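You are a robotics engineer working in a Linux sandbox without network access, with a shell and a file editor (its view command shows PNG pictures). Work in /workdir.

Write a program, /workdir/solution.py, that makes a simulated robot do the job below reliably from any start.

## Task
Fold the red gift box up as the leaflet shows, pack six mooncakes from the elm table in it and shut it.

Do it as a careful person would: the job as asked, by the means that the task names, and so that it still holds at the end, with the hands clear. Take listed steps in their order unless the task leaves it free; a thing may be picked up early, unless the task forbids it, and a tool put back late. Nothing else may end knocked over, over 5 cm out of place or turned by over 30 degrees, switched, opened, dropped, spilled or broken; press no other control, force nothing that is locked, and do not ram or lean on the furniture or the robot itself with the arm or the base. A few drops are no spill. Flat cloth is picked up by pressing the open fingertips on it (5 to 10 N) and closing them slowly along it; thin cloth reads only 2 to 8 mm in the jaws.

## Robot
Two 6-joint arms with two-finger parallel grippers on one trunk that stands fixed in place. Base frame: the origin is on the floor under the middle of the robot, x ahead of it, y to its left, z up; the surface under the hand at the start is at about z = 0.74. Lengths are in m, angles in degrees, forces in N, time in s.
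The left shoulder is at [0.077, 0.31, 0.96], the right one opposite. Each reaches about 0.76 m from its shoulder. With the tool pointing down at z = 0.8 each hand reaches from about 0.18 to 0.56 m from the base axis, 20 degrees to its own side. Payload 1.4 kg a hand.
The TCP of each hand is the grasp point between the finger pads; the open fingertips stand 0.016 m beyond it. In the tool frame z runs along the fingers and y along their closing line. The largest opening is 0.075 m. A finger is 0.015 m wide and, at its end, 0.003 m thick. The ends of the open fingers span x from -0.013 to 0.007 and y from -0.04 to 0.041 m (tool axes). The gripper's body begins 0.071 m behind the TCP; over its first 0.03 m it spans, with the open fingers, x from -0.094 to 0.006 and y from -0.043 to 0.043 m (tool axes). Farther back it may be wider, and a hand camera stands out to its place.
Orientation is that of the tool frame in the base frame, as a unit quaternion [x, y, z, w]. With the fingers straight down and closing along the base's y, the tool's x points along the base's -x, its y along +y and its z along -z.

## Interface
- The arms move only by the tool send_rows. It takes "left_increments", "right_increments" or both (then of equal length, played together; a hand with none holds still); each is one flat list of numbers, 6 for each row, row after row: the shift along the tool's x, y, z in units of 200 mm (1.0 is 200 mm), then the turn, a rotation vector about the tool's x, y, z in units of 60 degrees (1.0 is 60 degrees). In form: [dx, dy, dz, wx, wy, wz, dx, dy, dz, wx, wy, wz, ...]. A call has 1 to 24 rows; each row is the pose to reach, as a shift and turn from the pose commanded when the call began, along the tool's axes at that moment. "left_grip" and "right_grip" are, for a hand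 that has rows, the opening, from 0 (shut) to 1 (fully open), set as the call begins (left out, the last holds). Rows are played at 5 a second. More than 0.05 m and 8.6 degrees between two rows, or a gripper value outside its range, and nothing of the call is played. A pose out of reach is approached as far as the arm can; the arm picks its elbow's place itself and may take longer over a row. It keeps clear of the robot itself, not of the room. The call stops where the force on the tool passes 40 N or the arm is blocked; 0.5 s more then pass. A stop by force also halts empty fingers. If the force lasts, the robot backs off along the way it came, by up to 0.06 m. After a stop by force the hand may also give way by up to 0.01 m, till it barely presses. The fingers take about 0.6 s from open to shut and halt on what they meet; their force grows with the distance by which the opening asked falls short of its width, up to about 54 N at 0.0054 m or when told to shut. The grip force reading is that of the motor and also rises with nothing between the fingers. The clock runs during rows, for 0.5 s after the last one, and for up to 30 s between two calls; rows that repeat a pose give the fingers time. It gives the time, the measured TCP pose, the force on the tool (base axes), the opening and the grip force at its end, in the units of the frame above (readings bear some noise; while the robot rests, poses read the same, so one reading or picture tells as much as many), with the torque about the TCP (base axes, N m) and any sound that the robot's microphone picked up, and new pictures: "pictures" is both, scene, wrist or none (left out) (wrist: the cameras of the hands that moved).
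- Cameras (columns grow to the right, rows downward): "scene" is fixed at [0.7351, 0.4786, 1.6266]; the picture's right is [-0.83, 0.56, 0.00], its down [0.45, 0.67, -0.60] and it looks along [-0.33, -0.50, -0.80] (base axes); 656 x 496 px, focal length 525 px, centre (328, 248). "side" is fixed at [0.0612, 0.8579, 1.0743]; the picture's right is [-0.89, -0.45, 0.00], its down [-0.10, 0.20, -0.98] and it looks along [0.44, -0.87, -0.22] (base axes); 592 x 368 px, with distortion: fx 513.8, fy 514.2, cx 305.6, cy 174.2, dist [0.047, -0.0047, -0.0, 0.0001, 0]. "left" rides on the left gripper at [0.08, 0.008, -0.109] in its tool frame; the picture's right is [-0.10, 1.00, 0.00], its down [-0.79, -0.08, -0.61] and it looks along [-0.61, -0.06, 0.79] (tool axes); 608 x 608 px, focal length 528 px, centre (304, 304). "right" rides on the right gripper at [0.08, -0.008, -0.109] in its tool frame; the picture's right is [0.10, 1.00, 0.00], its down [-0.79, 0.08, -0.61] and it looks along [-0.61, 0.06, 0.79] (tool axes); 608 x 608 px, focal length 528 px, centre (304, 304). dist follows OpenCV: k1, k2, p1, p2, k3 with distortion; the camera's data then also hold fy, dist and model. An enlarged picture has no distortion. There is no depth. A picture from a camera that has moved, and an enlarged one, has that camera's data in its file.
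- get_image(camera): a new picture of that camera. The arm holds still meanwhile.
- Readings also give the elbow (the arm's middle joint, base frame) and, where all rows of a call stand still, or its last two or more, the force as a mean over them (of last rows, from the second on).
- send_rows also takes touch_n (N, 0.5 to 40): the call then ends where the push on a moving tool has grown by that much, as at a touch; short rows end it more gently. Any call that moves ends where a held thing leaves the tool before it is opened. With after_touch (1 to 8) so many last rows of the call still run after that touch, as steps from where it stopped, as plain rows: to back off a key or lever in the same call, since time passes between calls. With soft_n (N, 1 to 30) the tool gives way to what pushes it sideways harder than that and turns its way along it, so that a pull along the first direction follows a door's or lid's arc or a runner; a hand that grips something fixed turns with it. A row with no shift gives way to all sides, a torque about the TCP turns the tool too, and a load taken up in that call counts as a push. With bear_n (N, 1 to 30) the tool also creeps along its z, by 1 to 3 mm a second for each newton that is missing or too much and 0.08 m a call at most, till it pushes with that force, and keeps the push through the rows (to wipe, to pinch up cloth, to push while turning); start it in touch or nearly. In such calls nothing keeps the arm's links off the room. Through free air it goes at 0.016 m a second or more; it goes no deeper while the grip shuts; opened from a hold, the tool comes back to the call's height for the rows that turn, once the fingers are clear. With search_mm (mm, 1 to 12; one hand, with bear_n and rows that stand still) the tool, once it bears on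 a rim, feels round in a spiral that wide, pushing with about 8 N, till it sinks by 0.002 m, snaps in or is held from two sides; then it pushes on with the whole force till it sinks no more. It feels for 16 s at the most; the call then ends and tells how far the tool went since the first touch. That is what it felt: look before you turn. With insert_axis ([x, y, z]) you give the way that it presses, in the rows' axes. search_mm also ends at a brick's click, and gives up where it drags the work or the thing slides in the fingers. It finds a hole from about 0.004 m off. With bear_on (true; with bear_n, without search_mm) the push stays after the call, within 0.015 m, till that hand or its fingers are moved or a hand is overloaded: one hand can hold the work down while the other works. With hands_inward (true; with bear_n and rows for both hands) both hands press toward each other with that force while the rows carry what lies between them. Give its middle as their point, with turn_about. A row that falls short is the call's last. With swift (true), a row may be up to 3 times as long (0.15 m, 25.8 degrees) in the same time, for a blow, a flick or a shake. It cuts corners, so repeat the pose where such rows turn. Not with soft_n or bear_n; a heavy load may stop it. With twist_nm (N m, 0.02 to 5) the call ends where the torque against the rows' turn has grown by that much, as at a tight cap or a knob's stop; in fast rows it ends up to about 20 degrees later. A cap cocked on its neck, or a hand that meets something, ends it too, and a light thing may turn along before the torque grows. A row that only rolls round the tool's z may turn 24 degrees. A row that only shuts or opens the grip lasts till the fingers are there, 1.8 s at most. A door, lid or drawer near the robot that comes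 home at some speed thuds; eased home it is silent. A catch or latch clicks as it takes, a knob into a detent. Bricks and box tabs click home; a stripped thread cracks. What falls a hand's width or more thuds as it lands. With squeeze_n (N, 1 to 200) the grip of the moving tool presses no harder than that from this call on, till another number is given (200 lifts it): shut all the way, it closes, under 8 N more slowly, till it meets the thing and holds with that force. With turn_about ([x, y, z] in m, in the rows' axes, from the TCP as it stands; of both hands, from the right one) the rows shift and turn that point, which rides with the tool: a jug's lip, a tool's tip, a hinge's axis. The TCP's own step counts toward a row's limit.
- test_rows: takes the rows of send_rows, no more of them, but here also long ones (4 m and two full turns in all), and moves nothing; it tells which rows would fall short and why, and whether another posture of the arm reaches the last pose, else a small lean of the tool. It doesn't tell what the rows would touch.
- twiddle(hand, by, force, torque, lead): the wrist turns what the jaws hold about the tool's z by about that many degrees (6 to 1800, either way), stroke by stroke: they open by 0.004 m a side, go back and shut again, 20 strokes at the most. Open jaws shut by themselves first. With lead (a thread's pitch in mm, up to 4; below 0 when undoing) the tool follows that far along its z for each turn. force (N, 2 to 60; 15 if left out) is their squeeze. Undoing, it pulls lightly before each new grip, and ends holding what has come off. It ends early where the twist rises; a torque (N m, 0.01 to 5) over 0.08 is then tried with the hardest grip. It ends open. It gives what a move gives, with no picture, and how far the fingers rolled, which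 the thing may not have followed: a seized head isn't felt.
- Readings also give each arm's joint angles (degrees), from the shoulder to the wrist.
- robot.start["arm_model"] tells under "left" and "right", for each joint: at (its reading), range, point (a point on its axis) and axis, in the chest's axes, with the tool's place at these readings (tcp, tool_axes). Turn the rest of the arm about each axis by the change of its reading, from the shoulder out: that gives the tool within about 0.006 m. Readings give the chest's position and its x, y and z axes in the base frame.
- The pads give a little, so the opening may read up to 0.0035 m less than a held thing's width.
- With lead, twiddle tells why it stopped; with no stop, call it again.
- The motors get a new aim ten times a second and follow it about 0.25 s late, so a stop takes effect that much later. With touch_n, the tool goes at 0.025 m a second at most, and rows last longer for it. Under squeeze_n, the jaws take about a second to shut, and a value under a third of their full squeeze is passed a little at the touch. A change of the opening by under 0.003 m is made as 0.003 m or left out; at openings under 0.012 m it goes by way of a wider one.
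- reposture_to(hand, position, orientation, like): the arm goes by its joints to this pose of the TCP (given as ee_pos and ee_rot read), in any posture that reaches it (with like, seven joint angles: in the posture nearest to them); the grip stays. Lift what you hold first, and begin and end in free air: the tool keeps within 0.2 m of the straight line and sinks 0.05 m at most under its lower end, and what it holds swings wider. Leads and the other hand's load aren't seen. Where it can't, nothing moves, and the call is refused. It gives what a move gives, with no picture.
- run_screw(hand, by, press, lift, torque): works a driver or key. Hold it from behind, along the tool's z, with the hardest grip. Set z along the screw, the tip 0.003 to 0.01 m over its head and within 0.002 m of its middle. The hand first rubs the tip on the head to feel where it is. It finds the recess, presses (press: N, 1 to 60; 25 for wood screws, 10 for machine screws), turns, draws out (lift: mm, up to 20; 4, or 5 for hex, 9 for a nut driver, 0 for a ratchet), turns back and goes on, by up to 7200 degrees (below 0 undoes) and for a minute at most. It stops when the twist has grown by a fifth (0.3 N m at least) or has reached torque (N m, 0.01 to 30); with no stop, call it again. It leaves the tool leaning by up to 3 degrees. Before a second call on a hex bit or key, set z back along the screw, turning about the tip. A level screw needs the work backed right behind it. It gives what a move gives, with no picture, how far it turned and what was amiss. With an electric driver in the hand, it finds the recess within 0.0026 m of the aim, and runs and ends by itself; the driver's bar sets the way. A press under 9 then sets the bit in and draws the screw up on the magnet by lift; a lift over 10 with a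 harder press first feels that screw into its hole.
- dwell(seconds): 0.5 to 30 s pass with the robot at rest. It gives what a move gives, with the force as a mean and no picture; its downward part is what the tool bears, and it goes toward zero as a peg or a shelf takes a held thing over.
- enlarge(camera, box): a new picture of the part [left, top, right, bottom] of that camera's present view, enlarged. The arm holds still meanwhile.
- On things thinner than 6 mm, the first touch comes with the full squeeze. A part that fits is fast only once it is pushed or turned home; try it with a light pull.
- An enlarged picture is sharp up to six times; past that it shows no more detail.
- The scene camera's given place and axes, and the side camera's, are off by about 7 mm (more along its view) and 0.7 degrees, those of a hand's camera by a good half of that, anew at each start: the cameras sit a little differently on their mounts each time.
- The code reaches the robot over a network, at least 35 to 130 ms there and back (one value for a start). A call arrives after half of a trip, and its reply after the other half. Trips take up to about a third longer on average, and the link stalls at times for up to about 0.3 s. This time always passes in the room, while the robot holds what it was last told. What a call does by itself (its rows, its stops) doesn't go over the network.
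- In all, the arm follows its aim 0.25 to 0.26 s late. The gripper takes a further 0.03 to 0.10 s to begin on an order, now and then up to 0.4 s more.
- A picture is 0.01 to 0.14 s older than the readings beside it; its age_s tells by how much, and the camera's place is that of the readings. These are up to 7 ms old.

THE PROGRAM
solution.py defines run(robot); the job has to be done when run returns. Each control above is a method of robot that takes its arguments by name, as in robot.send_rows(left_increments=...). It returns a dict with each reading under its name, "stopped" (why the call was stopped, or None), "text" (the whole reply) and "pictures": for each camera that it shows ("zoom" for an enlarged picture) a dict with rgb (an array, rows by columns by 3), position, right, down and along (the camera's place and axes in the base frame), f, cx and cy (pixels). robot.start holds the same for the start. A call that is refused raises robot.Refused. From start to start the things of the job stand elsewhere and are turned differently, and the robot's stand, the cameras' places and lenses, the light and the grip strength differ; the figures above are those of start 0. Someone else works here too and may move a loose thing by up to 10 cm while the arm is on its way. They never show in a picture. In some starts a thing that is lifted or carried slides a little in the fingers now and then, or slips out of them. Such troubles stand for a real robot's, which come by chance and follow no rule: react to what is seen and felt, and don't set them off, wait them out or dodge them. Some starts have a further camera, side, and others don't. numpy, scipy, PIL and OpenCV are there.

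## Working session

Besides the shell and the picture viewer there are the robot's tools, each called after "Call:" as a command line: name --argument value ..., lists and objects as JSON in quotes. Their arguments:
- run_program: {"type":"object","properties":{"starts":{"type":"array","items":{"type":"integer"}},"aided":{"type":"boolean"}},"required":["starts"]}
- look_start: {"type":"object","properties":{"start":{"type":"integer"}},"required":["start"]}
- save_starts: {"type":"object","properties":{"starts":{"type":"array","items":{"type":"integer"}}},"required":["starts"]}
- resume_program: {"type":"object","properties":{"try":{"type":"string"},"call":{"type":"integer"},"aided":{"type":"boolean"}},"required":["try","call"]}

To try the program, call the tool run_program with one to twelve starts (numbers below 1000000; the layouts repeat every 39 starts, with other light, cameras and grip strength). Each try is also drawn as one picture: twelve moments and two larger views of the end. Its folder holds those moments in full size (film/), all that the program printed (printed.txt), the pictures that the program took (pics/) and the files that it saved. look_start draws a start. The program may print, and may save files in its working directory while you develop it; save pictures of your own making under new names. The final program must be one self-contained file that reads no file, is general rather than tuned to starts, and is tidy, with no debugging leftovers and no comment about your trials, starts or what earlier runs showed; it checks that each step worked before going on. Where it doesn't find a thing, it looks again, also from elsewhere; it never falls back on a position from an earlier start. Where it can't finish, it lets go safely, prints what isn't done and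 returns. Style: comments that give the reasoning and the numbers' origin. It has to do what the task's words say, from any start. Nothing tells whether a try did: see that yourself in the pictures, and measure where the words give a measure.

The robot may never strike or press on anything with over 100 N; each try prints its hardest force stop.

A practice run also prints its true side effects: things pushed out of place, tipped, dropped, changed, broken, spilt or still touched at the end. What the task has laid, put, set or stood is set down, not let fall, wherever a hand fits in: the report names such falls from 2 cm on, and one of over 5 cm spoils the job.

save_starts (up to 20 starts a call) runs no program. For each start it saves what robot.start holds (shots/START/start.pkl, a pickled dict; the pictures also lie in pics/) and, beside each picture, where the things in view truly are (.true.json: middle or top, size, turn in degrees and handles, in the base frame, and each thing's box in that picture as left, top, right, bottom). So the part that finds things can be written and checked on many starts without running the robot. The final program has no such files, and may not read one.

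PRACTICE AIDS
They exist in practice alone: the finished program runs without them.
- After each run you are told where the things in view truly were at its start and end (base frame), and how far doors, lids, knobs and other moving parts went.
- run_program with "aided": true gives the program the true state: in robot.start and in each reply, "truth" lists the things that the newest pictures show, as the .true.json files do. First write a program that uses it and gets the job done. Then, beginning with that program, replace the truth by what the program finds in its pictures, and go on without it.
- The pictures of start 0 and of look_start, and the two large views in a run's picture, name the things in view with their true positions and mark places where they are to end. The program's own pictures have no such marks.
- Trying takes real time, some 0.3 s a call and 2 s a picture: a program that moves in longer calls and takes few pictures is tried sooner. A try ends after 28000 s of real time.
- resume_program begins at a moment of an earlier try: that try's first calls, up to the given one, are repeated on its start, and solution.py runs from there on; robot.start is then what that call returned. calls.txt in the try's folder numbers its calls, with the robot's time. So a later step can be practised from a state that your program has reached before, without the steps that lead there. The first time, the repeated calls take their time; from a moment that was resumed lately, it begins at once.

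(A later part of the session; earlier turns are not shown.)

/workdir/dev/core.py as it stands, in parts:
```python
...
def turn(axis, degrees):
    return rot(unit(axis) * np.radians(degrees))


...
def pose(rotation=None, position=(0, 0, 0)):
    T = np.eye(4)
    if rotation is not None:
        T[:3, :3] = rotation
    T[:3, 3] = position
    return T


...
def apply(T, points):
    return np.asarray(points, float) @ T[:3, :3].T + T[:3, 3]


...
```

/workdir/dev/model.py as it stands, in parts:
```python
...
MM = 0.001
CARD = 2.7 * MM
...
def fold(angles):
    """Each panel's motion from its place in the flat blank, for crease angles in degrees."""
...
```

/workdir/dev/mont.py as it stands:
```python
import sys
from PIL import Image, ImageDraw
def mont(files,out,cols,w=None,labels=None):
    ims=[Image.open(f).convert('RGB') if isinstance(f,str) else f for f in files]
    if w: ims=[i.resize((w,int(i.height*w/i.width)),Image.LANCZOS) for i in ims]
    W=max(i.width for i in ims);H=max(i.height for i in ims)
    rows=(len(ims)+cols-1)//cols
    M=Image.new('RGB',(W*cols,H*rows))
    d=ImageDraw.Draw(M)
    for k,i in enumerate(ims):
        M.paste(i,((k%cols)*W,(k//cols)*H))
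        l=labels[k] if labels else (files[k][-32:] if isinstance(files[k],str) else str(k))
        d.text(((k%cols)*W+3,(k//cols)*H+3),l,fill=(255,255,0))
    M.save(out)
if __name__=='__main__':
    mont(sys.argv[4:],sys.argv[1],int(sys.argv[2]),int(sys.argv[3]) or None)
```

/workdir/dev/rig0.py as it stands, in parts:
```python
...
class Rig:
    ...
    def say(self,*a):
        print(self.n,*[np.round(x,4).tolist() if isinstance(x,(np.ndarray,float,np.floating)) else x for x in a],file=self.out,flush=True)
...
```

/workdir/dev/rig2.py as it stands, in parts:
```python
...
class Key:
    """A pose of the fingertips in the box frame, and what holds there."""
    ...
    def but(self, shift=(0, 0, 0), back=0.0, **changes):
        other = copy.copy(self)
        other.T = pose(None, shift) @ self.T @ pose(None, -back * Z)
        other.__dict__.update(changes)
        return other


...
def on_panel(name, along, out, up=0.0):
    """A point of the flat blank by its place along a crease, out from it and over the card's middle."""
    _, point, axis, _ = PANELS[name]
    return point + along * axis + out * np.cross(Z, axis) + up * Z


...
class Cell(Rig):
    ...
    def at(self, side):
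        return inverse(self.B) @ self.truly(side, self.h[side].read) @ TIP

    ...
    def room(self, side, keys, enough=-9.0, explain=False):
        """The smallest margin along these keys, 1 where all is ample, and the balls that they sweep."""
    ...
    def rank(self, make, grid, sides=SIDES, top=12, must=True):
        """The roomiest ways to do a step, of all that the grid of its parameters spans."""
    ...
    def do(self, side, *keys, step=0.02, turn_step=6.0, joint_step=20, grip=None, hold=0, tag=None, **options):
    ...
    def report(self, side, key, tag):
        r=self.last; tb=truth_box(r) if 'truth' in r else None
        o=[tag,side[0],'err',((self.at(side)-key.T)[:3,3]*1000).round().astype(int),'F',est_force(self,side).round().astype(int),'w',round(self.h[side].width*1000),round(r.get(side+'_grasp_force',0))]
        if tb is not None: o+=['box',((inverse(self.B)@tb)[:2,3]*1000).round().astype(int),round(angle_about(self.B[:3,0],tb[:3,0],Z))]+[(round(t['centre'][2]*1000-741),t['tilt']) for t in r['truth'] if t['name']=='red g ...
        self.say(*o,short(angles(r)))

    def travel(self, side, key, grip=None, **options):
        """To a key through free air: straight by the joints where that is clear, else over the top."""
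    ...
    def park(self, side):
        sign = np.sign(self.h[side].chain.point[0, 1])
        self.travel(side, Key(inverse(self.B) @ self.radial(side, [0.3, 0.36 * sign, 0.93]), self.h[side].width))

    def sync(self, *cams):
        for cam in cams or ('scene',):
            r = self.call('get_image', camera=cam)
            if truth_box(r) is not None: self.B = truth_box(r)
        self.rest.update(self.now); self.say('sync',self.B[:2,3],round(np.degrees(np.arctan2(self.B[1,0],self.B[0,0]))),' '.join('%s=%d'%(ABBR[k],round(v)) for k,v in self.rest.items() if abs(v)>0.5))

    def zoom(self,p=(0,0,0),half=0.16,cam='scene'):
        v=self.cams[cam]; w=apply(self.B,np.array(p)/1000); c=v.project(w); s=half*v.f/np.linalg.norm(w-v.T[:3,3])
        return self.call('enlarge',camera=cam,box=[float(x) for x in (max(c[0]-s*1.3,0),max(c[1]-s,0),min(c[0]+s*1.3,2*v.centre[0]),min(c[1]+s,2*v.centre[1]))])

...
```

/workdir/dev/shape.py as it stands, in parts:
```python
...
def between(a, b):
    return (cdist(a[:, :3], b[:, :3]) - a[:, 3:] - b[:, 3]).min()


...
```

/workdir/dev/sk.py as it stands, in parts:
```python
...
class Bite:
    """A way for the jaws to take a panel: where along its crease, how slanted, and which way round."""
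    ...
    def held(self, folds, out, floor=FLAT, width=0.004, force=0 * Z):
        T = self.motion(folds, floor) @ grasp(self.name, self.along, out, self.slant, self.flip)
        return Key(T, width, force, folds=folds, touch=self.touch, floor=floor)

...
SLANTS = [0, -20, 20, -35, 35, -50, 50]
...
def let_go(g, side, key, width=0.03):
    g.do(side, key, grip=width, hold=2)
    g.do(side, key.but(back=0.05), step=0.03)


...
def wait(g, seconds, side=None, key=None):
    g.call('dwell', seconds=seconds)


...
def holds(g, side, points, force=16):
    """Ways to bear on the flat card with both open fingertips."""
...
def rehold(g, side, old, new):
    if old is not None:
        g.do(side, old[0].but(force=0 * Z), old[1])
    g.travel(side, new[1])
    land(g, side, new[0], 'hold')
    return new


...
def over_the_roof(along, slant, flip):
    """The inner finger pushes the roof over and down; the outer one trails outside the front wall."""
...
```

```bash
cd /workdir; cat dev/sk.py
```

```text
LENGTH = {"side": 0.041, "inner": 0.0401, "flap": 0.0325, "wing": 0.033}
FLAT = np.eye(4)


def kind(name):
    return name if isinstance(name, str) else name[0]


def tipped(s, tilt, pivot):
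    """The floor's motion that raises side s, about a line on the table under the other side."""
    return about([-s * pivot, 0, 0], turn(-s * Y, tilt))


class Bite:
    """A way for the jaws to take a panel: where along its crease, how slanted, and which way round."""

    def __init__(self, name, along, slant, flip):
        self.name, self.along, self.slant, self.flip = name, along, slant, flip
        self.axis, self.length = PANELS[name][2], LENGTH.get(kind(name))
        self.touch = tuple(lineage(name)[:2]) + ("floor",)[:len(lineage(name)) == 1]

    def motion(self, folds, floor):
        return floor @ fold(folds)[self.name]

    def held(self, folds, out, floor=FLAT, width=0.004, force=0 * Z):
        T = self.motion(folds, floor) @ grasp(self.name, self.along, out, self.slant, self.flip)
        return Key(T, width, force, folds=folds, touch=self.touch, floor=floor)

    def under(self, folds, slope, width, depth, floor=FLAT, force=0 * Z, slant=1, skew=0):
        """The outer finger against the free edge, the fingers' plane at a slope to the table."""
        edge = apply(self.motion(folds, floor), on_panel(self.name, self.along, self.length, -CARD / 2))
        R = turn(self.axis, slope) @ turn(np.cross(Z, self.axis), skew * np.sign(self.slant))
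        axes = R @ grasp(self.name, 0, 0, slant * self.slant, self.flip)[:3, :3]
        # A slanted finger stands on a corner of its end.
        depth = depth - 0.004 * abs(np.sin(np.radians(slant * self.slant)))
        tip = edge - depth * R @ np.cross(Z, self.axis)
        return Key(pose(axes, tip + R @ Z * width / 2), width, force, -self.flip * Y * width / 2, folds, self.touch, floor)

    def lift(self, shape, lean, push, load=(0, 0)):
        """Land beside the free edge, lift it, and let it slide in between the fingers."""
        def edge(share):
            return apply(self.motion(*shape(share)), on_panel(self.name, self.along, self.length))

        clear = 0.024 / edge(0.2)[2] * 0.2
        keys = []
        for share, width, depth, slant, skew in ((0, 70, 0, 0, -6), (0.8 * clear, 60, 0, 0, -6), (clear, 60, 0, 1, -6),
                                                 (clear + 0.06, 45, 0, 1, 5), (0.6, 30, 0, 1, 2), (1, 19, 0, 1, 0), (1, 19, 24, 1, 0)):
            folds, floor = shape(share)
            rise = (edge(share + 0.01) - edge(share))
            force = push * unit(np.cross(self.axis, rise)) + np.interp(share, [0, 0.4, 1], [0, *load]) * unit(rise)
            keys.append(self.under(folds, 83 - (lean - 7) * share ** 2, width * MM, depth * MM, floor, force, slant, skew))
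        beside = keys[0].but(0.012 * np.cross(Z, self.axis), force=-6 * Z)
        return [beside.but(0.045 * Z, force=0 * Z), beside, keys[0].but(force=keys[0].force - 4 * Z)] + keys[1:]


def near_shape(tilt):
    return lambda share: ({}, tipped(1, share * tilt, 0.1375))


def far_shape(tilt):
    return lambda share: ({NEAR: OVER - tilt * (1 - share)}, tipped(-1, share * tilt, 0.0964))


def front_shape(share):
    soft = min(share / 0.45, 1)
    return {"front": 58 * share, "rim": 9 * soft, "inner": 7 * soft}, FLAT


def lid_shape(share):
    return {"back": 26 * share, "lid": 17 * share, "flap": 3 * share}, FLAT


def from_above(name, depth, lean, flip):
    """A bite on an ear or a wing from the end of its crease that is uppermost once it stands."""
    axis = PANELS[name][2]
    sign, top = (name[1] * axis[0], 0.0176) if "ear" in name[0] else (axis[1], 0.054)
    return Bite(name, sign * (top - depth), -sign * (90 - lean), flip)


def pressing(g, side, point, tilt, swing, roll, force, states=(({}, FLAT),)):
    """A shut hand bearing on the flat card or the table, leaning back toward its own shoulder."""
    out = point - apply(inverse(g.B), g.h[side].chain.point[0])
    azimuth = np.degrees(np.arctan2(out[1], out[0])) + swing
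    R = aim(heading(azimuth, tilt), -heading(azimuth + roll))
    T = pose(R, point + 0.004 * Z * np.hypot(*R[2, :2]))
    return [Key(T, 0, force, folds=folds, touch=("floor", ("side", 1), ("side", -1)), floor=floor) for folds, floor in states]


def land(g, side, key, tag=None):
    free = key.but(force=0 * Z)
    g.do(side, free.but((0, 0, 0.005)), free.but((0, 0, -0.008)), key, step=0.012, joint_step=3, tag=tag)


SLANTS = [0, -20, 20, -35, 35, -50, 50]
ALONGS = [-0.045, 0, 0.045]
NEAR, FAR = ("side", 1), ("side", -1)
OVER = 133


def other(side):
    return SIDES[side == "left"]


def pair(first, second):
    """The roomiest two of two rankings that leave room between the arms as well."""
    best = None
    for a, b in itertools.product(first, second):
        if a[1] != b[1] and (best is None or min(a[0], b[0]) > best[0]):
            score = min(a[0], b[0], between(a[4], b[4]) / 0.1)
            if best is None or score > best[0]:
                best = score, a, b
    return best or (-9, None, None)


def take_edge(g, side, keys):
    g.travel(side, keys[0])
    land(g, side, keys[1], 'landed')
    g.do(side, keys[2], step=0.008, joint_step=3, tag='touch')
    for key in keys[3:]:
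        g.do(side, key, grip=key.width, step=0.012, turn_step=4, joint_step=5, tag='lift')
    g.do(side, key.but(force=key.force / 2), grip=0, squeeze_n=200, hold=3, tag='pinch')


def let_go(g, side, key, width=0.03):
    g.do(side, key, grip=width, hold=2)
    g.do(side, key.but(back=0.05), step=0.03)


def arc(bite, start, end, out, folds={}, force=-4 * Z):
    count = int(np.ceil(abs(end - start) / 20))
    return [bite.held({**folds, bite.name: a}, out, force=force) for a in np.linspace(start, end, count + 1)[1:]]


def wait(g, seconds, side=None, key=None):
    g.call('dwell', seconds=seconds)


def straddle(bite, folds, width, pinned, force):
    """Both fingertips level with the card, the inner one bearing on the parent panel near the crease."""
    key = bite.held({**folds, bite.name: 90}, 0.0)
    stand = 0.005 * abs(np.sin(np.radians(bite.slant))) + CARD / 2
    out = np.cross(Z, bite.axis)
    return key.but(out * (width / 2 - pinned) + stand * Z, width=width, force=force, at=bite.flip * Y * width / 2,
                   folds=folds)


def near_side(g):
    def near(tl, *how):
        b = Bite(NEAR, *how)
        k = b.lift(near_shape(tl[0]), tl[1], 4)
        return [b.held({NEAR: OVER}, 0.022, force=-4 * Z), k[2], k[-2], k[4], b.held({NEAR: 20, FAR: 48}, 0.022, tipped(1, 48, 0.0964))]

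    def helper(y, *v):
        return (pressing(g, second, np.array([-0.145, y, 0]), *v, 2 * X - 9 * Z, [({}, FLAT), ({}, tipped(1, 30, 0.1375))]))

    def presser(y, *v):
        return pressing(g, second, np.array([-0.102, y, CARD]), *v, -16 * Z, [({FAR: 48}, tipped(1, 48, 0.0964))])

    best = None
    for side in SIDES:
        second = other(side)
        lifts = g.rank(near, [[(30, 30), (38, 22)], [0, -0.03, 0.03], [-30, 30], [1, -1]], [side], must=False)
        if not lifts or lifts[0][0] < 0.2: continue
        stops = g.rank(helper, [[0, -0.03, 0.03], [5, 20, 35], [-60, -35, 0, 35, 60], [0, -90, 90]], [second], top=50, must=False)
        presses = g.rank(presser, [[0.02, 0.05], [5, 20, 35], [-60, -35, 0, 35, 60], [0, -90, 90]], [second], top=50, must=False)
        for lift in lifts[:4]:
            a, b = pair([lift], [s for s in stops if abs(s[2][0] - (-lift[2][1])) < 0.031]), pair([lift], presses)
            if best is None or min(a[0], b[0]) > best[0]:
                best = min(a[0], b[0]), lift, a[2], b[2]
    score, lift, stop, press = best
    g.say(score, lift[:3], stop[:3], press[:3])
    side, second, stop, press = lift[1], stop[1], stop[3][0], press[3][0]
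    (tilt, lean), bite = lift[2][0], Bite(NEAR, *lift[2][1:])
    g.travel(second, stop.but(0.05 * Z, force=0 * Z, touch=()))
    land(g, second, stop, 'stop')
    take_edge(g, side, bite.lift(near_shape(tilt), lean, 4))
    free = press.but(force=0 * Z)
    g.do(second, stop.but(force=0 * Z), stop.but(0.05 * Z, force=0 * Z), free.but(0.06 * Z), tag='hop')
    g.do(second, free.but(0.03 * Z), free, press, step=0.012, joint_step=3, tag='press')
    g.do(side, bite.held({NEAR: 20, FAR: 48}, 0.022, tipped(1, 48, 0.0964)), tag='raised')
    wait(g, 5)
    g.zoom()
    g.do(second, free, free.but(0.07 * Z), tag='off')
    g.park(second)
    g.do(side, bite.held({NEAR: 50}, 0.022, tipped(1, 20, 0.0964)), bite.held({NEAR: 80}, 0.022, force=-3 * Z), tag='lowered')
    g.do(side, *arc(bite, 80, OVER, 0.022), tag='over')
    wait(g, 8)
    key = bite.held({NEAR: 85}, 0.022)
    g.do(side, key, tag='back')
    let_go(g, side, key)
    g.park(side)


def far_side(g):
    def far(*how):
        b = Bite(FAR, *how)
        return [straddle(b, {}, 0.066, 0.012, -8 * Z), b.held({FAR: OVER}, 0.017, force=-4 * Z), b.held({FAR: 90}, 0.017)]
    found = g.rank(far, [ALONGS, SLANTS, [1, -1]])
    g.say([(round(f[0], 2), f[1], f[2]) for f in found[:4]], g.room(found[0][1], found[0][3], explain=True))
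    _, side, how, keys, _ = found[0]
    bite = Bite(FAR, *how)
    g.travel(side, keys[0].but(0.05 * Z, force=0 * Z))
    land(g, side, keys[0], 'pinned')
    g.do(side, straddle(bite, {}, 0.04, 0.008, -8 * Z), grip=0.04, hold=1, tag='half')
    g.do(side, straddle(bite, {}, 0.008, 0.003, -8 * Z), grip=0.008, hold=2, tag='up')
    key = bite.held({FAR: 90}, 0.016)
    g.do(side, key, tag='raised')
    g.do(side, key, grip=0, hold=2, tag='pinch')
    g.do(side, *arc(bite, 90, OVER, 0.017), tag='over')
    wait(g, 8)
    key = bite.held({FAR: 88}, 0.019)
    g.do(side, key, tag='back')
    let_go(g, side, key)
    g.park(side)


def leaning(g, side, point, tilt, swing, roll):
    out = point - apply(inverse(g.B), g.h[side].chain.point[0])
    azimuth = np.degrees(np.arctan2(out[1], out[0])) + swing
    return aim(heading(azimuth, tilt), -heading(azimuth + roll))


def holds(g, side, points, force=16):
    """Ways to bear on the flat card with both open fingertips."""
    def make(point, tilt, swing, roll):
        R = leaning(g, side, np.array([*point, 0]), tilt, swing, roll)
        key = Key(pose(R, [*point, CARD + 0.004 * np.hypot(*R[2, :2])]), 0.06, -force * Z, touch=("floor", "lid", "back", "front", "rim", "inner", "flap"))
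        return [key, key.but(0.05 * Z, force=0 * Z)]
    return g.rank(make, [points, [0, 15, 30], [-60, -30, 0, 30, 60], [0, 180]], [side], top=60)


def sweep(g, side, name, R, angles, radius=0.036, height=0.014, push=1.2):
    """The shut fingers beside an ear's outer face as it swings in."""
    keys = []
    finger = hand_balls(pose(R), 0)[:2 * len(FINGER)]
    for angle in angles:
        folds = {name: angle}
        M = fold({**g.rest, **folds})[name]
        normal = unit(M[:3, 2] * [1, 1, 0])
        point = apply(M, on_panel(name, 0, radius))
        hinge_up = M[:3, :3] @ X * name[1]
        point = point + hinge_up * (height - point[2]) / hinge_up[2]
        low = finger[finger[:, 2] + height - finger[:, 3] < 0.042]
        stand = (low[:, :3] @ M[:3, 2] + low[:, 3]).max() + CARD / 2
        keys.append(Key(pose(R, point - stand * normal), 0, push * normal, folds=folds, touch=(name,)))
    return keys


def ear_ways(g, side, name):
    def make(tilt, swing, roll):
        R = leaning(g, side, PANELS[name][1], tilt, swing, roll)
        keys = sweep(g, side, name, R, (0, 35, 70, 100, 128))
        beside = keys[0].but(-0.012 * unit(keys[0].force), force=0 * Z)
        return [beside.but(0.05 * Z), beside] + keys + [keys[-1].but(0.05 * Z - 0.03 * unit(keys[-1].force), force=0 * Z, folds={name: 78})]
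    return g.rank(make, [[0, 15, 30], [-45, 0, 45], [0, -60, 60, -120, 120, 180]], [side], top=20)


def ears(g, end):
    side = "left" if end == "front ear" else "right"
    second = other(side)
    ways = [ear_ways(g, side, (end, s)) for s in (1, -1)]
    options = holds(g, second, [(0, 0.15), (0, 0.19)] if end == "front ear" else [(0, -0.1), (0, -0.135)])
    best = max(options, key=lambda h: min(pair([h], w)[0] for w in ways))
    g.say(best[:3])
    hold = best[3]
    g.travel(second, hold[1])
    land(g, second, hold[0], 'hold')
    for s, way in zip((1, -1), ways):
        score, _, way = pair([best], way)
        keys = way[3]
        g.say(score, way[:3], g.room(side, keys, explain=True))
        g.travel(side, keys[0])
        g.do(side, keys[1], tag='beside')
        g.do(side, *keys[2:-1], step=0.012, tag='swept')
        wait(g, 7)
        g.report(side, keys[-2], 'held')
        g.do(side, keys[-1], tag='off', pictures='wrist')
        g.rest[end, s] = 75
    return side, second, hold


def rehold(g, side, old, new):
    if old is not None:
        g.do(side, old[0].but(force=0 * Z), old[1])
    g.travel(side, new[1])
    land(g, side, new[0], 'hold')
    return new


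def front_wall(g, hold):
    def make(lean, *how):
        b = Bite("inner", *how)
        k = b.lift(front_shape, lean, 4.5, (4, 2.5))
        return [k[2], k[-2], k[4], b.held({"front": 65, "rim": 8, "inner": 8}, 0.024), b.held({"front": 90, "rim": 15, "inner": 32}, 0.024, force=-4 * Z), b.held({"front": 55, "inner": 26}, 0.07)]
    found = g.rank(make, [[12, 20], [0, -0.018, 0.018], [-30, 30], [1, -1]], ["left"])
    g.say([(round(f[0], 2), f[1], f[2]) for f in found[:4]], g.room(found[0][1], found[0][3], explain=True))
    _, side, how, keys, _ = found[0]
    second = other(side)
    bite = Bite("inner", *how[1:])
    early = (found[0][0], side, how, keys, g.room(side, keys[:4])[1])
    score, _, near = pair([early], holds(g, second, [(0, 0.02)], 22))
    score2, _, far = pair(found[:1], holds(g, second, [(0, 0.15), (0, 0.19)]))
    g.say(score, near[:3], score2, far[:3])
    hold = rehold(g, second, hold, near[3])
    take_edge(g, side, bite.lift(front_shape, how[0], 4.5, (4, 2.5)))
    g.checkpoint('pinched')
    g.do(side, keys[3], step=0.012, tag='broken')
    hold = rehold(g, second, hold, far[3])
    g.do(side, bite.held({"front": 90, "rim": 8, "inner": 8}, 0.024, force=-3 * Z), keys[4], step=0.012, tag='raised')
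    wait(g, 7)
    g.zoom((0, -80, 0), 0.1)
    key = bite.held({"front": 58, "rim": 8, "inner": 20}, 0.024)
    g.do(side, key, tag='eased')
    let_go(g, side, key)


def over_the_roof(along, slant, flip):
    """The inner finger pushes the roof over and down; the outer one trails outside the front wall."""
    R = Bite("front", along, slant, flip).held({"front": 90}, 0).T[:3, :3]
    keys = []
    for front, inner, push in ((41, 39, 0), (65, 50, 2), (84, 66, 3), (90, 90, 5), (90, 120, 7), (90, 142, 7)):
        folds = {"front": front, "rim": 10, "inner": inner}
        M = fold(folds)["inner"]
        tip = apply(M, on_panel("inner", along, 0.023 if inner < 100 else 0.028, -CARD / 2))
        tip = tip - 0.003 * Y * (inner < 100) + 0.004 * abs(np.sin(np.radians(slant))) * Z
        keys.append(Key(pose(R, tip - 0.03 * Y), 0.06, push * M[:3, 2], flip * Y * 0.03, folds, ("inner", "rim")))
    beside = keys[0].but(-0.012 * Y)
    centre = Key(pose(R, [-along, -0.0707, 0.02]), 0.01, folds={"front": 90, "rim": 90, "inner": 90}, touch=("inner", "rim", "front"))
    return [beside.but(0.04 * Z), beside] + keys + [centre]


def roll(g):
    found = g.rank(over_the_roof, [[0], SLANTS[:5], [1, -1]], ["left"])
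    g.say([(round(f[0], 2), f[1], f[2]) for f in found[:4]], g.room(found[0][1], found[0][3], explain=True))
    _, side, how, keys, _ = found[0]
    g.travel(side, keys[0])
    g.do(side, keys[1], tag='beside')
    for key in keys[3:-1]:
        g.do(side, key, step=0.006, tag='roof', pictures='wrist')
    centre = keys[-1]
    g.do(side, centre.but(-0.004 * Y, force=-5 * Z), grip=0.028, hold=2, tag='half', pictures='wrist')
    g.do(side, centre.but(force=-3 * Z), grip=0, squeeze_n=30, hold=4, tag='squeezed', pictures='wrist')
    g.do(side, centre.but(force=-20 * Z), step=0.006, hold=4, tag='pushed', pictures='wrist')
    g.do(side, centre, step=0.006, tag='eased')
    g.do(side, centre, grip=0.05, hold=3, tag='open', squeeze_n=200)
    g.do(side, centre.but(back=0.07), tag='up', pictures='wrist')
```

```bash
cd /workdir; cat dev/e29.py dev/x.sh dev/y.sh dev/last.sh dev/off.py; cat runs/057_start32/out.txt; ls runs/057_start32 runs/057_start32/pics
```

```text
def work(g):
    side, second = 'left', 'right'
    bite = Bite('inner', 0, 30, -1)
    k = Key(g.at('right'), 0.06)
    keys = [bite.held({"front": 28, "rim": 10, "inner": 62}, 0.024, force=-4*Z), bite.held({"front": 68, "rim": 8, "inner": 66}, 0.024, force=-2*Z)]
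    g.say(g.room(side, keys, explain=True))
    far = holds(g, second, [(0, 0.19)])
    far = [f for f in far if f[2][1:] == [30, 60, 0]] or far
    g.say(far[0][:3])
    rehold(g, second, [k, k.but(.05*Z)], far[0][3])
    g.do(side, keys[0], step=0.012, tag='low')
    g.do(side, keys[1], step=0.012, tag='high')
    wait(g, 6)
    key = bite.held({"front": 43, "rim": 8, "inner": 41}, 0.024)
    g.do(side, key, tag='eased')
    let_go(g, side, key)
    g.sync()
    roll(g)
    g.park('left')
    g.sync()
    g.zoom((0,-60,0),.1)
#!/bin/bash
# x.sh experiment.py [checkpoint.pkl] -> solution.py
cd /workdir
if [ -n "$2" ]; then python3 -c "print('SAVED=',open('$2','rb').read())" > /tmp/saved.py; else echo "SAVED=None" > /tmp/saved.py; fi
dev/mk.sh dev/core.py dev/model.py dev/shape.py dev/vis.py dev/est.py dev/flat.py /tmp/saved.py dev/rig0.py dev/rig1.py dev/rig2.py $1
#!/bin/bash
# y.sh experiment.py runNumber call
cd /workdir
python3 - "$2" "$3" <<'P'
import sys,glob,pickle,re
d=glob.glob('runs/%03d_*'%int(sys.argv[1]))[0]; n=int(sys.argv[2])
cps=glob.glob(d+'/cp_*.pkl')
if cps: cp=pickle.load(open(cps[0],'rb'))
else: cp=pickle.loads(eval(re.search(r'^SAVED= ?(.*)$',open(d+'/solution.py').read(),re.M).group(1)))
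e=[e for e in pickle.load(open(d+'/log.pkl','rb')) if e['n']==n][0]
cp['h']=e['cmd']; cp['n']=n
cp.update({k:e[k] for k in('B','rest','now') if k in e})
pickle.dump(cp,open('/tmp/cp.pkl','wb')); print(d)
P
dev/x.sh "$1" /tmp/cp.pkl
#!/bin/bash
# show out.txt of the newest run and a montage of its pictures matching pattern $1
cd /workdir; d=$(ls -d runs/* | sort -V | tail -1); echo $d; cat $d/out.txt | sed 's/np.float64//g' | cut -c1-220; tail -5 $d/printed.txt
rm -f view/a.png; f=$(ls $d/pics/*.png | grep -v /000_ | grep -E "${1:-.}")
[ -n "$f" ] && python3 dev/mont.py view/a.png ${2:-4} ${3:-480} $f
# offline Cell for reach studies
import pickle,sys,time
SAVED=None
for f in 'core model shape vis est flat rig0 rig1 rig2 sk'.split(): exec(open('/workdir/dev/%s.py'%f).read())
class R_: pass
def offline(n=32):
    r=R_(); r.start=pickle.load(open('/workdir/shots/%d/start.pkl'%n,'rb'))
    import os; os.chdir('/tmp'); g=Cell(r); os.chdir('/workdir'); g.cache={}; g.rest={}; g.things=np.zeros((0,4)); g.b=Belief(); g.out=sys.stdout
    return g
def place(g,x,y,yaw): g.B=pose(turn(Z,yaw),[x,y,.74])
92 (np.float64(1.14), ('joints', 1))
92 (np.float64(0.9353589730428928), 'right', [(0, 0.19), 30, 60, 0])
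95 hold r err [1, 0, -1] F [0, 0, -16] w 60 0 box [-1, 4] 0 (1, 1) fw=62 iw=7 lfe=80 rfe=79 wt=7
96 low l err [7, 5, -5] F [-1, -2, -2] w 2 60 box [-1, 4] 0 (1, 0) fw=40 iw=42 lfe=78 rfe=75 wt=15
97 high l err [9, -11, -9] F [-1, 2, 1] w 2 60 box [-1, 4] 0 (1, 0) fw=61 iw=68 lfe=80 rfe=79 wt=12
99 eased l err [7, -1, -8] F [0, -1, 2] w 2 60 box [0, 4] 0 (4, 2) bw=1 fw=38 iw=47 lfe=78 lid=1 rfe=75 wt=4
102 sync [0.438, 0.027] -179 rbe=75 rs=74 rfe=75 fw=33 wt=1 iw=38 lfe=78 ls=75 llw=1 lbe=76
102 [(1.2, 'left', [0, 0, -1]), (1.2, 'left', [0, 20, -1]), (np.float64(1.14), 'left', [0, 35, -1])] (np.float64(2.03), ('joints', 0))
104 beside l err [3, -1, -2] F [0, 0, 1] w 60 0 box [0, 0] 0 (1, 0) fw=31 iw=37 llw=1 wt=1
105 roof l err [0, 6, -3] F [0, 0, 0] w 60 0 box [0, 0] 0 (1, 0) fw=31 iw=37 lfe=78 rfe=75 wt=1
106 roof l err [3, -4, -6] F [0, 1, -1] w 60 0 box [0, 0] 0 (1, 0) fw=34 iw=41 lfe=78 rfe=75 wt=2
107 roof l err [8, -15, -14] F [0, 0, 0] w 60 0 box [0, 0] 0 (1, 0) fw=33 iw=39 lfe=78 rfe=75 wt=2
108 roof l err [12, -35, -17] F [0, 0, 0] w 60 0 box [0, 0] 0 (1, 0) fw=33 iw=38 lfe=78 rfe=75 wt=2
109 roof l err [12, -33, -12] F [0, -1, 1] w 60 0 box [0, 0] 0 (1, 0) fw=22 iw=38 lfe=78 rfe=75 wt=1
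110 half l err [10, -24, -6] F [0, 3, -3] w 28 1 box [0, 0] 0 (1, 0) fw=37 iw=49 lfe=78 rfe=75 wt=5
111 squeezed l err [10, -4, 8] F [-1, 1, -6] w 3 45 box [0, 0] 0 (0, 0) fw=90 iw=6 lfe=89 rfe=89 wt=-2
112 pushed l err [10, -5, 6] F [-1, 1, -23] w 3 30 box [0, 0] 0 (0, 0) fw=90 iw=6 lfe=90 rfe=90 wt=-2
113 eased l err [9, -5, 9] F [-1, 1, -4] w 3 31 box [0, 0] 0 (1, 0) fw=90 iw=6 lfe=90 rfe=90 wt=-2
114 open l err [3, -3, 5] F [-1, 0, -2] w 50 0 box [0, 0] 0 (1, 0) fw=64 iw=23 lfe=80 rfe=79
115 up l err [4, -2, -7] F [-1, 0, 2] w 50 0 box [0, 1] 0 (9, 5) bw=3 fw=59 iw=23 lfe=79 lid=3 rfe=78
117 sync [0.438, 0.027] -179 rbe=75 rs=74 rfe=78 fw=59 iw=23 lfe=79 ls=74 llw=1 lbe=76
118 real 164 cpu 3
118 checkpoint end call 118
runs/057_start32:
calls.txt
cp_end.pkl
film
film.png
log.pkl
out.txt
pics
printed.txt
solution.py

runs/057_start32/pics:
137_scene.json
137_scene.png
140_left.json
140_left.png
141_left.json
141_left.png
142_left.json
142_left.png
143_left.json
143_left.png
144_left.json
144_left.png
145_left.json
145_left.png
146_left.json
146_left.png
148_left.json
148_left.png
151_left.json
151_left.png
153_scene.json
153_scene.png
154_zoom.json
154_zoom.png
```

```bash
cd /workdir; python3 dev/mont.py view/a.png 4 400 runs/057_start32/pics/14[0-6]_left.png runs/057_start32/pics/154_zoom.png
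```

```text
(no output)
```

View /workdir/view/a.png

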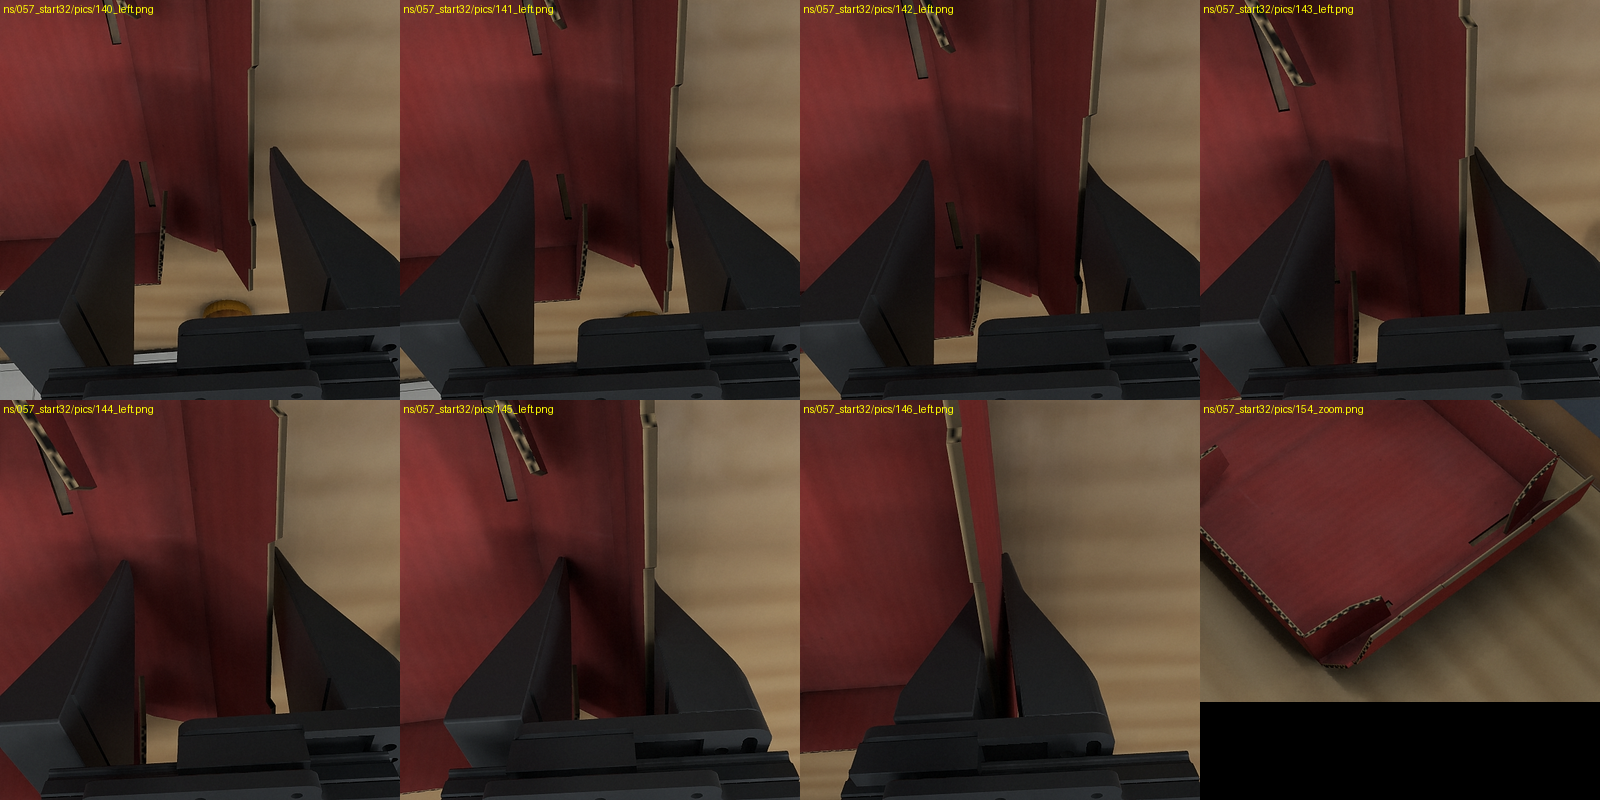

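```bash
cd /workdir
python3 - <<'P'
import re
s=open('/workdir/dev/sk.py').read()
a=s.index('def over_the_roof'); 
s=s[:a]+'''def over_the_roof(g, along, slant, flip):
    """The inner finger pushes the roof over and down; the outer one trails outside the front wall."""
    R = Bite("front", along, slant, flip).held({"front": 90}, 0).T[:3, :3]
    keys = []
    for front, rim, inner, push in ((g.rest["front"], g.rest["rim"], g.rest["inner"], (0, 0)), (65, 5, 48, (1, 0)), (84, 10, 62, (2, -1)), (90, 20, 75, (2, -3)), (90, 40, 85, (0, -4)), (90, 62, 88, (0, -4))):
        folds = {"front": front, "rim": rim, "inner": inner}
        M = fold(folds)["inner"]
        tip = apply(M, on_panel("inner", along, 0.02 if rim < 30 else 0.026, -CARD / 2))
        tip = tip - 0.003 * Y * (rim < 30) + 0.004 * abs(np.sin(np.radians(slant))) * Z
        keys.append(Key(pose(R, tip - 0.03 * Y), 0.06, (0, *push), flip * Y * 0.03, folds, ("inner", "rim")))
    beside = keys[0].but(-0.022 * Y)
    centre = Key(pose(R, [-along, -0.0707, 0.02]), 0.01, folds={"front": 90, "rim": 90, "inner": 90}, touch=("inner", "rim", "front"))
    return [beside.but(0.04 * Z), beside] + keys + [centre]


def roll(g):
    found = g.rank(functools.partial(over_the_roof, g), [[0], SLANTS[:5], [1, -1]], ["left"])
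    g.say([(round(f[0], 2), f[1], f[2]) for f in found[:4]], g.room(found[0][1], found[0][3], explain=True))
    _, side, how, keys, _ = found[0]
    g.travel(side, keys[0])
    g.do(side, keys[1], tag='beside', pictures='wrist')
    for key in keys[3:-1]:
        g.do(side, key, step=0.006, tag='roof', pictures='wrist')
    centre = keys[-1]
    g.do(side, centre.but(-0.004 * Y, force=-3 * Z), grip=0.028, hold=2, tag='half', pictures='wrist')
    g.do(side, centre.but(force=-3 * Z), grip=0, squeeze_n=30, hold=4, tag='squeezed', pictures='wrist')
    g.do(side, centre.but(force=-20 * Z), step=0.006, hold=4, tag='pushed', pictures='wrist')
    g.do(side, centre, step=0.006, tag='eased')
    g.do(side, centre, grip=0.05, hold=3, tag='open', squeeze_n=200)
    g.do(side, centre.but(back=0.07), tag='up', pictures='wrist')
'''
open('/workdir/dev/sk.py','w').write(s)
P
cat > dev/e30.py <<'E'
def work(g):
    roll(g)
    g.park('left')
    g.sync()
    g.zoom((0,-60,0),.1)
E
dev/y.sh "dev/sk.py dev/e30.py" 57 102
```

```text
runs/057_start32
```

Call:
resume_program --try "057_start32" --call 102 --aided true

```text
start 32: the program ran to its end; ended at 305 s after 16 calls; force stops 0; side effects: cake box lid is still touched; picture: runs/058_start32/film.png
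truly, at the start (base frame, m): red gift box middle [0.422, 0.037, 0.741], turned -179.0 degrees; mooncake middle [0.487, -0.297, 0.753], turned -10.0 degrees; red gift box inside top [0.422, 0.035, 0.743], turned -179.0 degrees; mooncake middle [0.638, -0.2, 0.753], turned 44.0 degrees; mooncake middle [0.501, 0.286, 0.753], turned -73.0 degrees; mooncake middle [0.642, 0.145, 0.753], turned 20.0 degrees; mooncake middle [0.407, -0.313, 0.753], turned -39.0 degrees; mooncake middle [0.353, 0.274, 0.753], turned -104.0 degrees; red gift box right lid wing middle [0.317, -0.152, 0.741], turned to 0.0 degrees (shut 90.0, open 0.0); red gift box right back ear middle [0.306, -0.059, 0.741], turned to 0.0 degrees (shut 90.0, open 0.0); red gift box lid middle [0.425, -0.147, 0.741], turned to 0.0 degrees (shut 90.0, open 0.0); red gift box back wall middle [0.423, -0.058, 0.741], turned to -0.0 degrees (shut 90.0, open 0.0); red gift box right side middle [0.305, 0.035, 0.741], turned to 0.0 degrees (shut 90.0, open 0.0); red gift box lid flap middle [0.426, -0.233, 0.741], turned to 0.0 degrees (shut 90.0, open 0.0); green lead middle [0.393, 0.445, 0.742]; wide green plug middle [0.372, 0.559, 0.744], turned -107.0 degrees
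truly, at the end (base frame, m): red gift box middle [0.438, 0.027, 0.742], turned -179.0 degrees; mooncake middle [0.487, -0.297, 0.753], turned -10.0 degrees; red gift box inside top [0.438, 0.025, 0.743], turned -179.0 degrees; mooncake middle [0.638, -0.2, 0.753], turned 44.0 degrees; mooncake middle [0.501, 0.286, 0.753], turned -73.0 degrees; mooncake middle [0.642, 0.145, 0.753], turned 20.0 degrees; mooncake middle [0.407, -0.313, 0.753], turned -39.0 degrees; mooncake middle [0.353, 0.274, 0.753], turned -104.0 degrees; red gift box lid middle [0.441, -0.157, 0.741], turned to 0.4 degrees (shut 90.0, open 0.0); red gift box lid flap middle [0.443, -0.242, 0.741], turned to 0.1 degrees (shut 90.0, open 0.0); red gift box back wall middle [0.44, -0.068, 0.742], turned to -0.5 degrees (shut 90.0, open 0.0); red gift box left lid wing middle [0.549, -0.158, 0.742], turned to 1.4 degrees (shut 90.0, open 0.0); red gift box right lid wing middle [0.334, -0.162, 0.741], turned to 0.1 degrees (shut 90.0, open 0.0); red gift box left back ear middle [0.522, -0.048, 0.769], turned to 75.9 degrees (shut 90.0, open 0.0); red gift box right back ear middle [0.357, -0.051, 0.769], turned to 74.7 degrees (shut 90.0, open 0.0); red gift box left side middle [0.542, 0.029, 0.761], turned to 68.6 degrees (shut 90.0, open 0.0)
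truly, parts that move: red gift box right lid wing turns from 90 (shut) to 0 (open) degrees: 0 at the start, 0 to 0.1 on the way, 0.1 at the end; red gift box right back ear turns from 90 (shut) to 0 (open) degrees: 0 at the start, 0 to 75 on the way, 74.7 at the end; red gift box lid turns from 90 (shut) to 0 (open) degrees: 0 at the start, 0 to 11.3 on the way, 0.4 at the end; red gift box back wall turns from 90 (shut) to 0 (open) degrees: -0 at the start, -0.5 to 11 on the way, -0.5 at the end; red gift box right side turns from 90 (shut) to 0 (open) degrees: 0 at the start, 0 to 0 on the way, 0 at the end; red gift box lid flap turns from 90 (shut) to 0 (open) degrees: 0 at the start, 0 to 0.1 on the way, 0.1 at the end; red gift box inner wall turns from 90 (shut) to 0 (open) degrees: 5.5 at the start, 5.5 to 68.1 on the way, 37.7 at the end; red gift box wall top turns from 90 (shut) to 0 (open) degrees: 7 at the start, -0.8 to 14.8 on the way, 2.1 at the end
```

```bash
cd /workdir; dev/last.sh "left|zoom" 4 400
```

```text
runs/058_start32
102 [((1.17), 'left', [0, 20, -1]), ((1.11), 'left', [0, 35, -1]), ((0.97), 'left', [0, 0, -1])] ((1.66), ('things', 1))
104 beside l err [4, -1, 0] F [0, 0, -1] w 60 0 box [0, 4] 0 (1, 0) fw=25 iw=32 llw=1 wt=-1
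105 roof l err [1, -8, -5] F [1, 2, 2] w 60 0 box [0, 5] 0 (12, 7) bw=4 fw=55 iw=44 lfe=78 lid=3 rfe=76 wt=4
106 roof l err [1, -8, -2] F [0, 3, -1] w 60 0 box [0, 4] 0 (7, 5) bw=4 fw=89 iw=38 lfe=89 rfe=89 wt=3
107 roof l err [2, -17, -4] F [0, 4, -2] w 60 0 box [0, 4] 0 (0, 0) fw=93 iw=38 lfe=100 rfe=99 wt=3
108 roof l err [4, -25, 3] F [-1, 3, -7] w 60 0 box [0, 4] 0 (0, 0) fw=95 iw=38 lfe=108 rfe=105 wt=3
109 roof l err [5, -23, 1] F [-1, 3, -7] w 60 0 box [0, 4] 0 (0, 0) fw=94 iw=38 lfe=107 rfe=105 wt=2
110 half l err [7, -19, -1] F [-1, 2, -4] w 27 0 box [0, 4] 0 (0, 0) fw=93 iw=38 lfe=102 rfe=100 wt=2
111 squeezed l err [7, -15, -3] F [-1, 2, -3] w 0 5 box [0, 4] 0 (0, 0) fw=86 iw=38 lfe=88 rfe=88 wt=2
112 pushed l err [21, -20, -20] F [1, 1, -14] w 0 5 box [0, 4] 0 (0, 0) fw=90 iw=38 lfe=90 rfe=90 wt=2
113 eased l err [15, -17, -10] F [-1, 2, 2] w 0 5 box [0, 4] 0 (3, 2) bw=2 fw=90 iw=38 lfe=90 rfe=90 wt=2
114 open l err [16, -34, -9] F [-1, 4, 1] w 49 0 box [0, 4] 0 (2, 1) bw=1 fw=102 iw=38 llw=1 rfe=136 wt=4
115 up l err [-4, -13, -4] F [1, 2, 2] w 50 0 box [0, 11] 0 (37, 22) bw=11 fw=84 iw=38 llw=1 lid=11 rfe=87 wt=2
117 sync [0.438, 0.027] -179 rbe=75 rs=74 rfe=87 fw=84 wt=2 iw=38 lfe=90 ls=69 llw=1 lbe=76
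118 real 75 cpu 3
118 checkpoint end call 118
```

View /workdir/view/a.png

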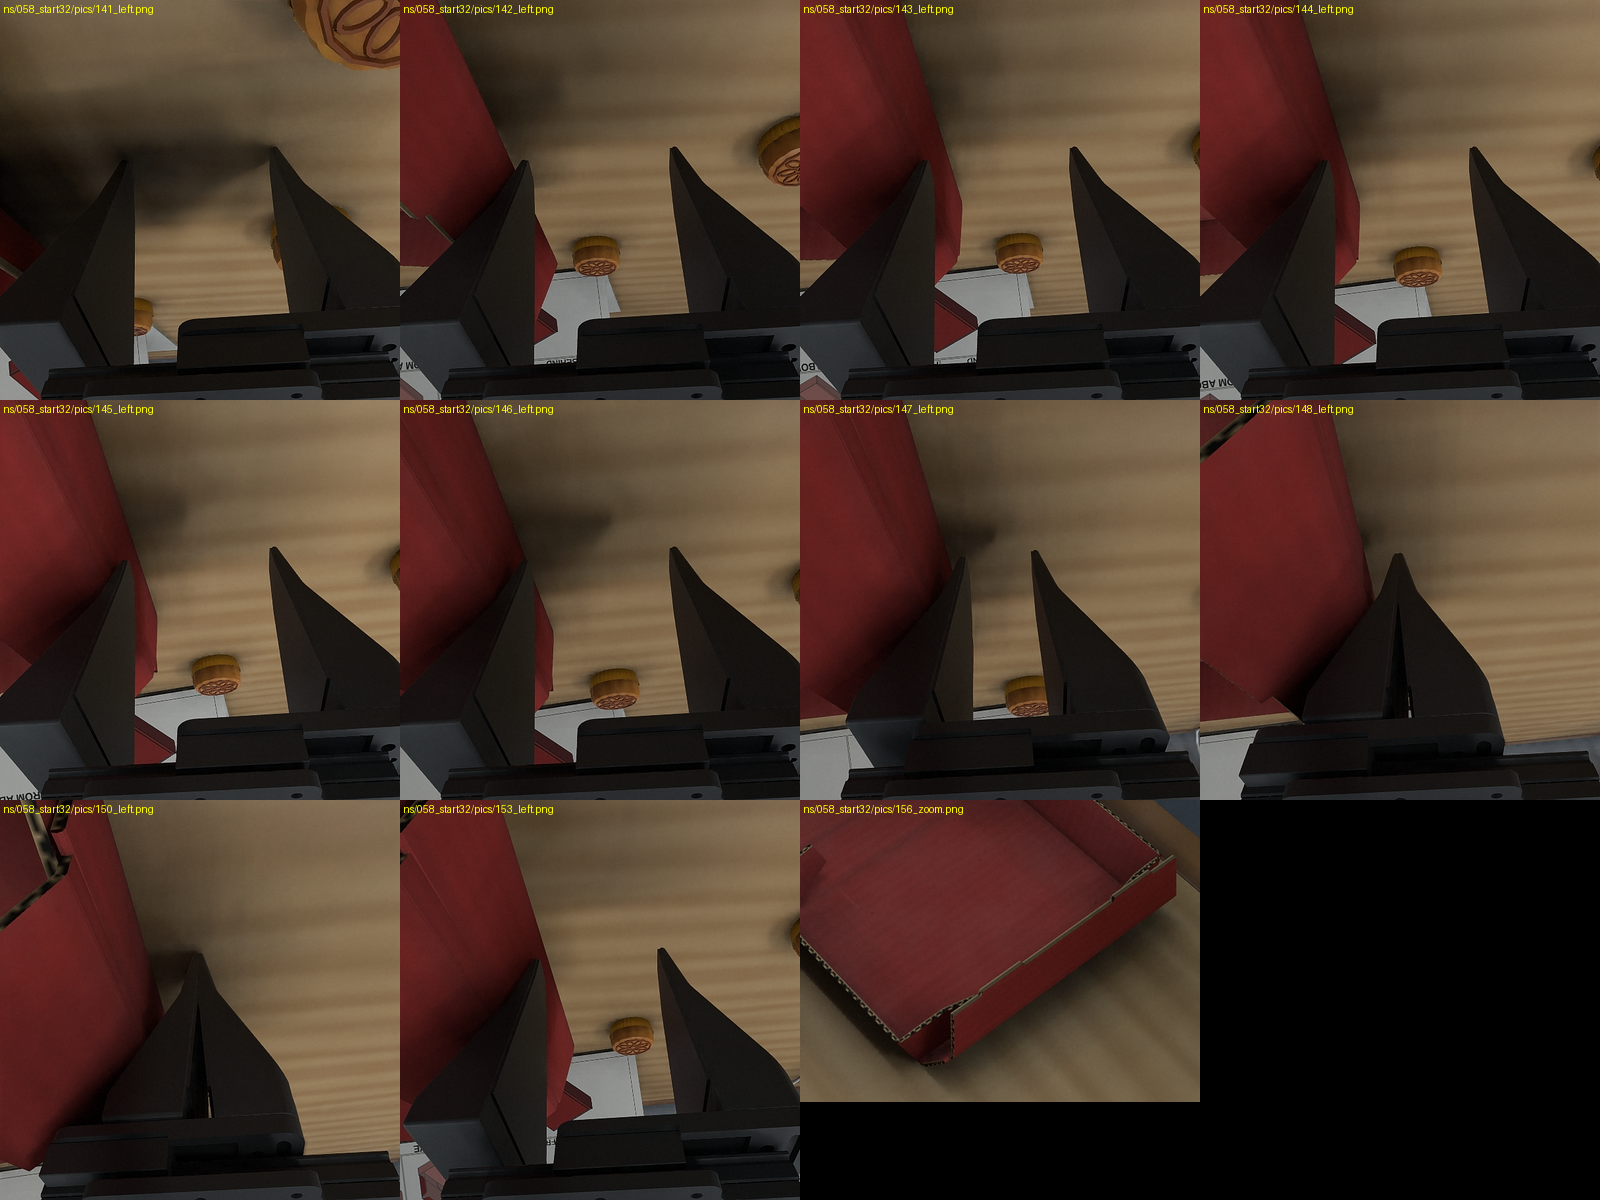

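```bash
cd /workdir
python3 - <<'P'
s=open('/workdir/dev/sk.py').read()
a=s.index('def over_the_roof'); 
s=s[:a]+'''def over_the_roof(g, slant, flip):
    """The inner finger rides over the roof and presses it down; the outer one braces the front wall."""
    R = Bite("front", 0, slant, flip).held({"front": 90}, 0).T[:3, :3]
    stand = 0.004 * abs(np.sin(np.radians(slant)))

    def key(y, z, lean, width, force, folds):
        across = turn(X, lean) @ Y
        tip = np.array([0, y, z]) * MM + stand * Z - across * width * MM / 2
        folds = dict(zip(("front", "rim", "inner"), folds))
        return Key(pose(turn(X, lean) @ R, tip), width * MM, (0, *force), folds=folds, touch=("inner", "rim", "front"))

    first = apply(fold(g.rest)["inner"], on_panel("inner", 0, 0.028))[1:] / MM
    rest = [g.rest[name] for name in ("front", "rim", "inner")]
    return [key(first[0] - 25, 105, 30, 33, (0, 0), rest), key(first[0] - 25, first[1], 30, 33, (0, 0), rest),
            key(-76, 60, 30, 33, (1.5, -1), (68, 6, 78)),
            key(-49, 56, 30, 33, (3, -2), (88, 6, 78)), key(-47, 44, 18, 31, (2, -4), (90, 12, 88)),
            key(-49, 30, 5, 28, (1, -6), (90, 30, 98)), key(-57, 19, 0, 19, (0, -6), (90, 58, 100)),
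            key(-66, 16, 0, 9.4, (0, -4), (90, 90, 90))]


def roll(g):
    found = g.rank(functools.partial(over_the_roof, g), [SLANTS[:5], [1, -1]], ["left"])
    g.say([(round(f[0], 2), f[1], f[2]) for f in found[:4]], g.room(found[0][1], found[0][3], explain=True))
    _, side, how, keys, _ = found[0]
    g.travel(side, keys[0])
    g.do(side, keys[1], tag='beside', pictures='wrist')
    for key in keys[2:-1]:
        g.do(side, key, grip=key.width, step=0.006, turn_step=3, tag='roof', pictures='wrist')
    centre = keys[-1]
    g.do(side, centre, grip=0, squeeze_n=30, hold=4, tag='squeezed', pictures='wrist')
    g.do(side, centre.but(force=-20 * Z), step=0.006, hold=4, tag='pushed', pictures='wrist')
    g.do(side, centre.but(force=0 * Z), step=0.006, tag='eased')
    g.do(side, centre.but(force=0 * Z), grip=0.05, hold=3, tag='open', squeeze_n=200)
    g.do(side, centre.but(back=0.07, force=0 * Z), tag='up', pictures='wrist')
'''
open('/workdir/dev/sk.py','w').write(s)
P
cat > dev/e31.py <<'E'
def work(g):
    side, second = 'left', 'right'
    bite = Bite('inner', 0, 30, -1)
    k = Key(g.at('right'), 0.06)
    def H(f,r,i,force=0*Z): return bite.held({"front": f, "rim": r, "inner": i}, 0.024, force=force)
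    keys = [H(28,10,62,-4*Z), H(3,18,112,-6*Z), H(45,8,82), H(78,5,62,2*Y)]
    g.say([g.room(side, [k_], explain=True) for k_ in keys])
    far = holds(g, second, [(0, 0.19)])
    far = [f for f in far if f[2][1:] == [30, 60, 0]] or far
    g.say(far[0][:3], between(far[0][4], g.room(side, keys)[1]))
    rehold(g, second, [k, k.but(.05*Z)], far[0][3])
    g.do(side, keys[0], step=0.012, tag='low')
    g.do(side, keys[1], step=0.012, tag='over')
    wait(g, 8); g.report(side, keys[1], 'held')
    g.do(side, keys[2], keys[3], step=0.012, tag='high')
    wait(g, 7)
    key = H(48,5,70)
    g.do(side, key, tag='eased')
    let_go(g, side, key)
    g.sync()
    roll(g)
    g.park('left')
    g.sync()
    g.zoom((0,-60,0),.1)
E
dev/y.sh "dev/sk.py dev/e31.py" 56 92
```

```text
runs/056_start32
```

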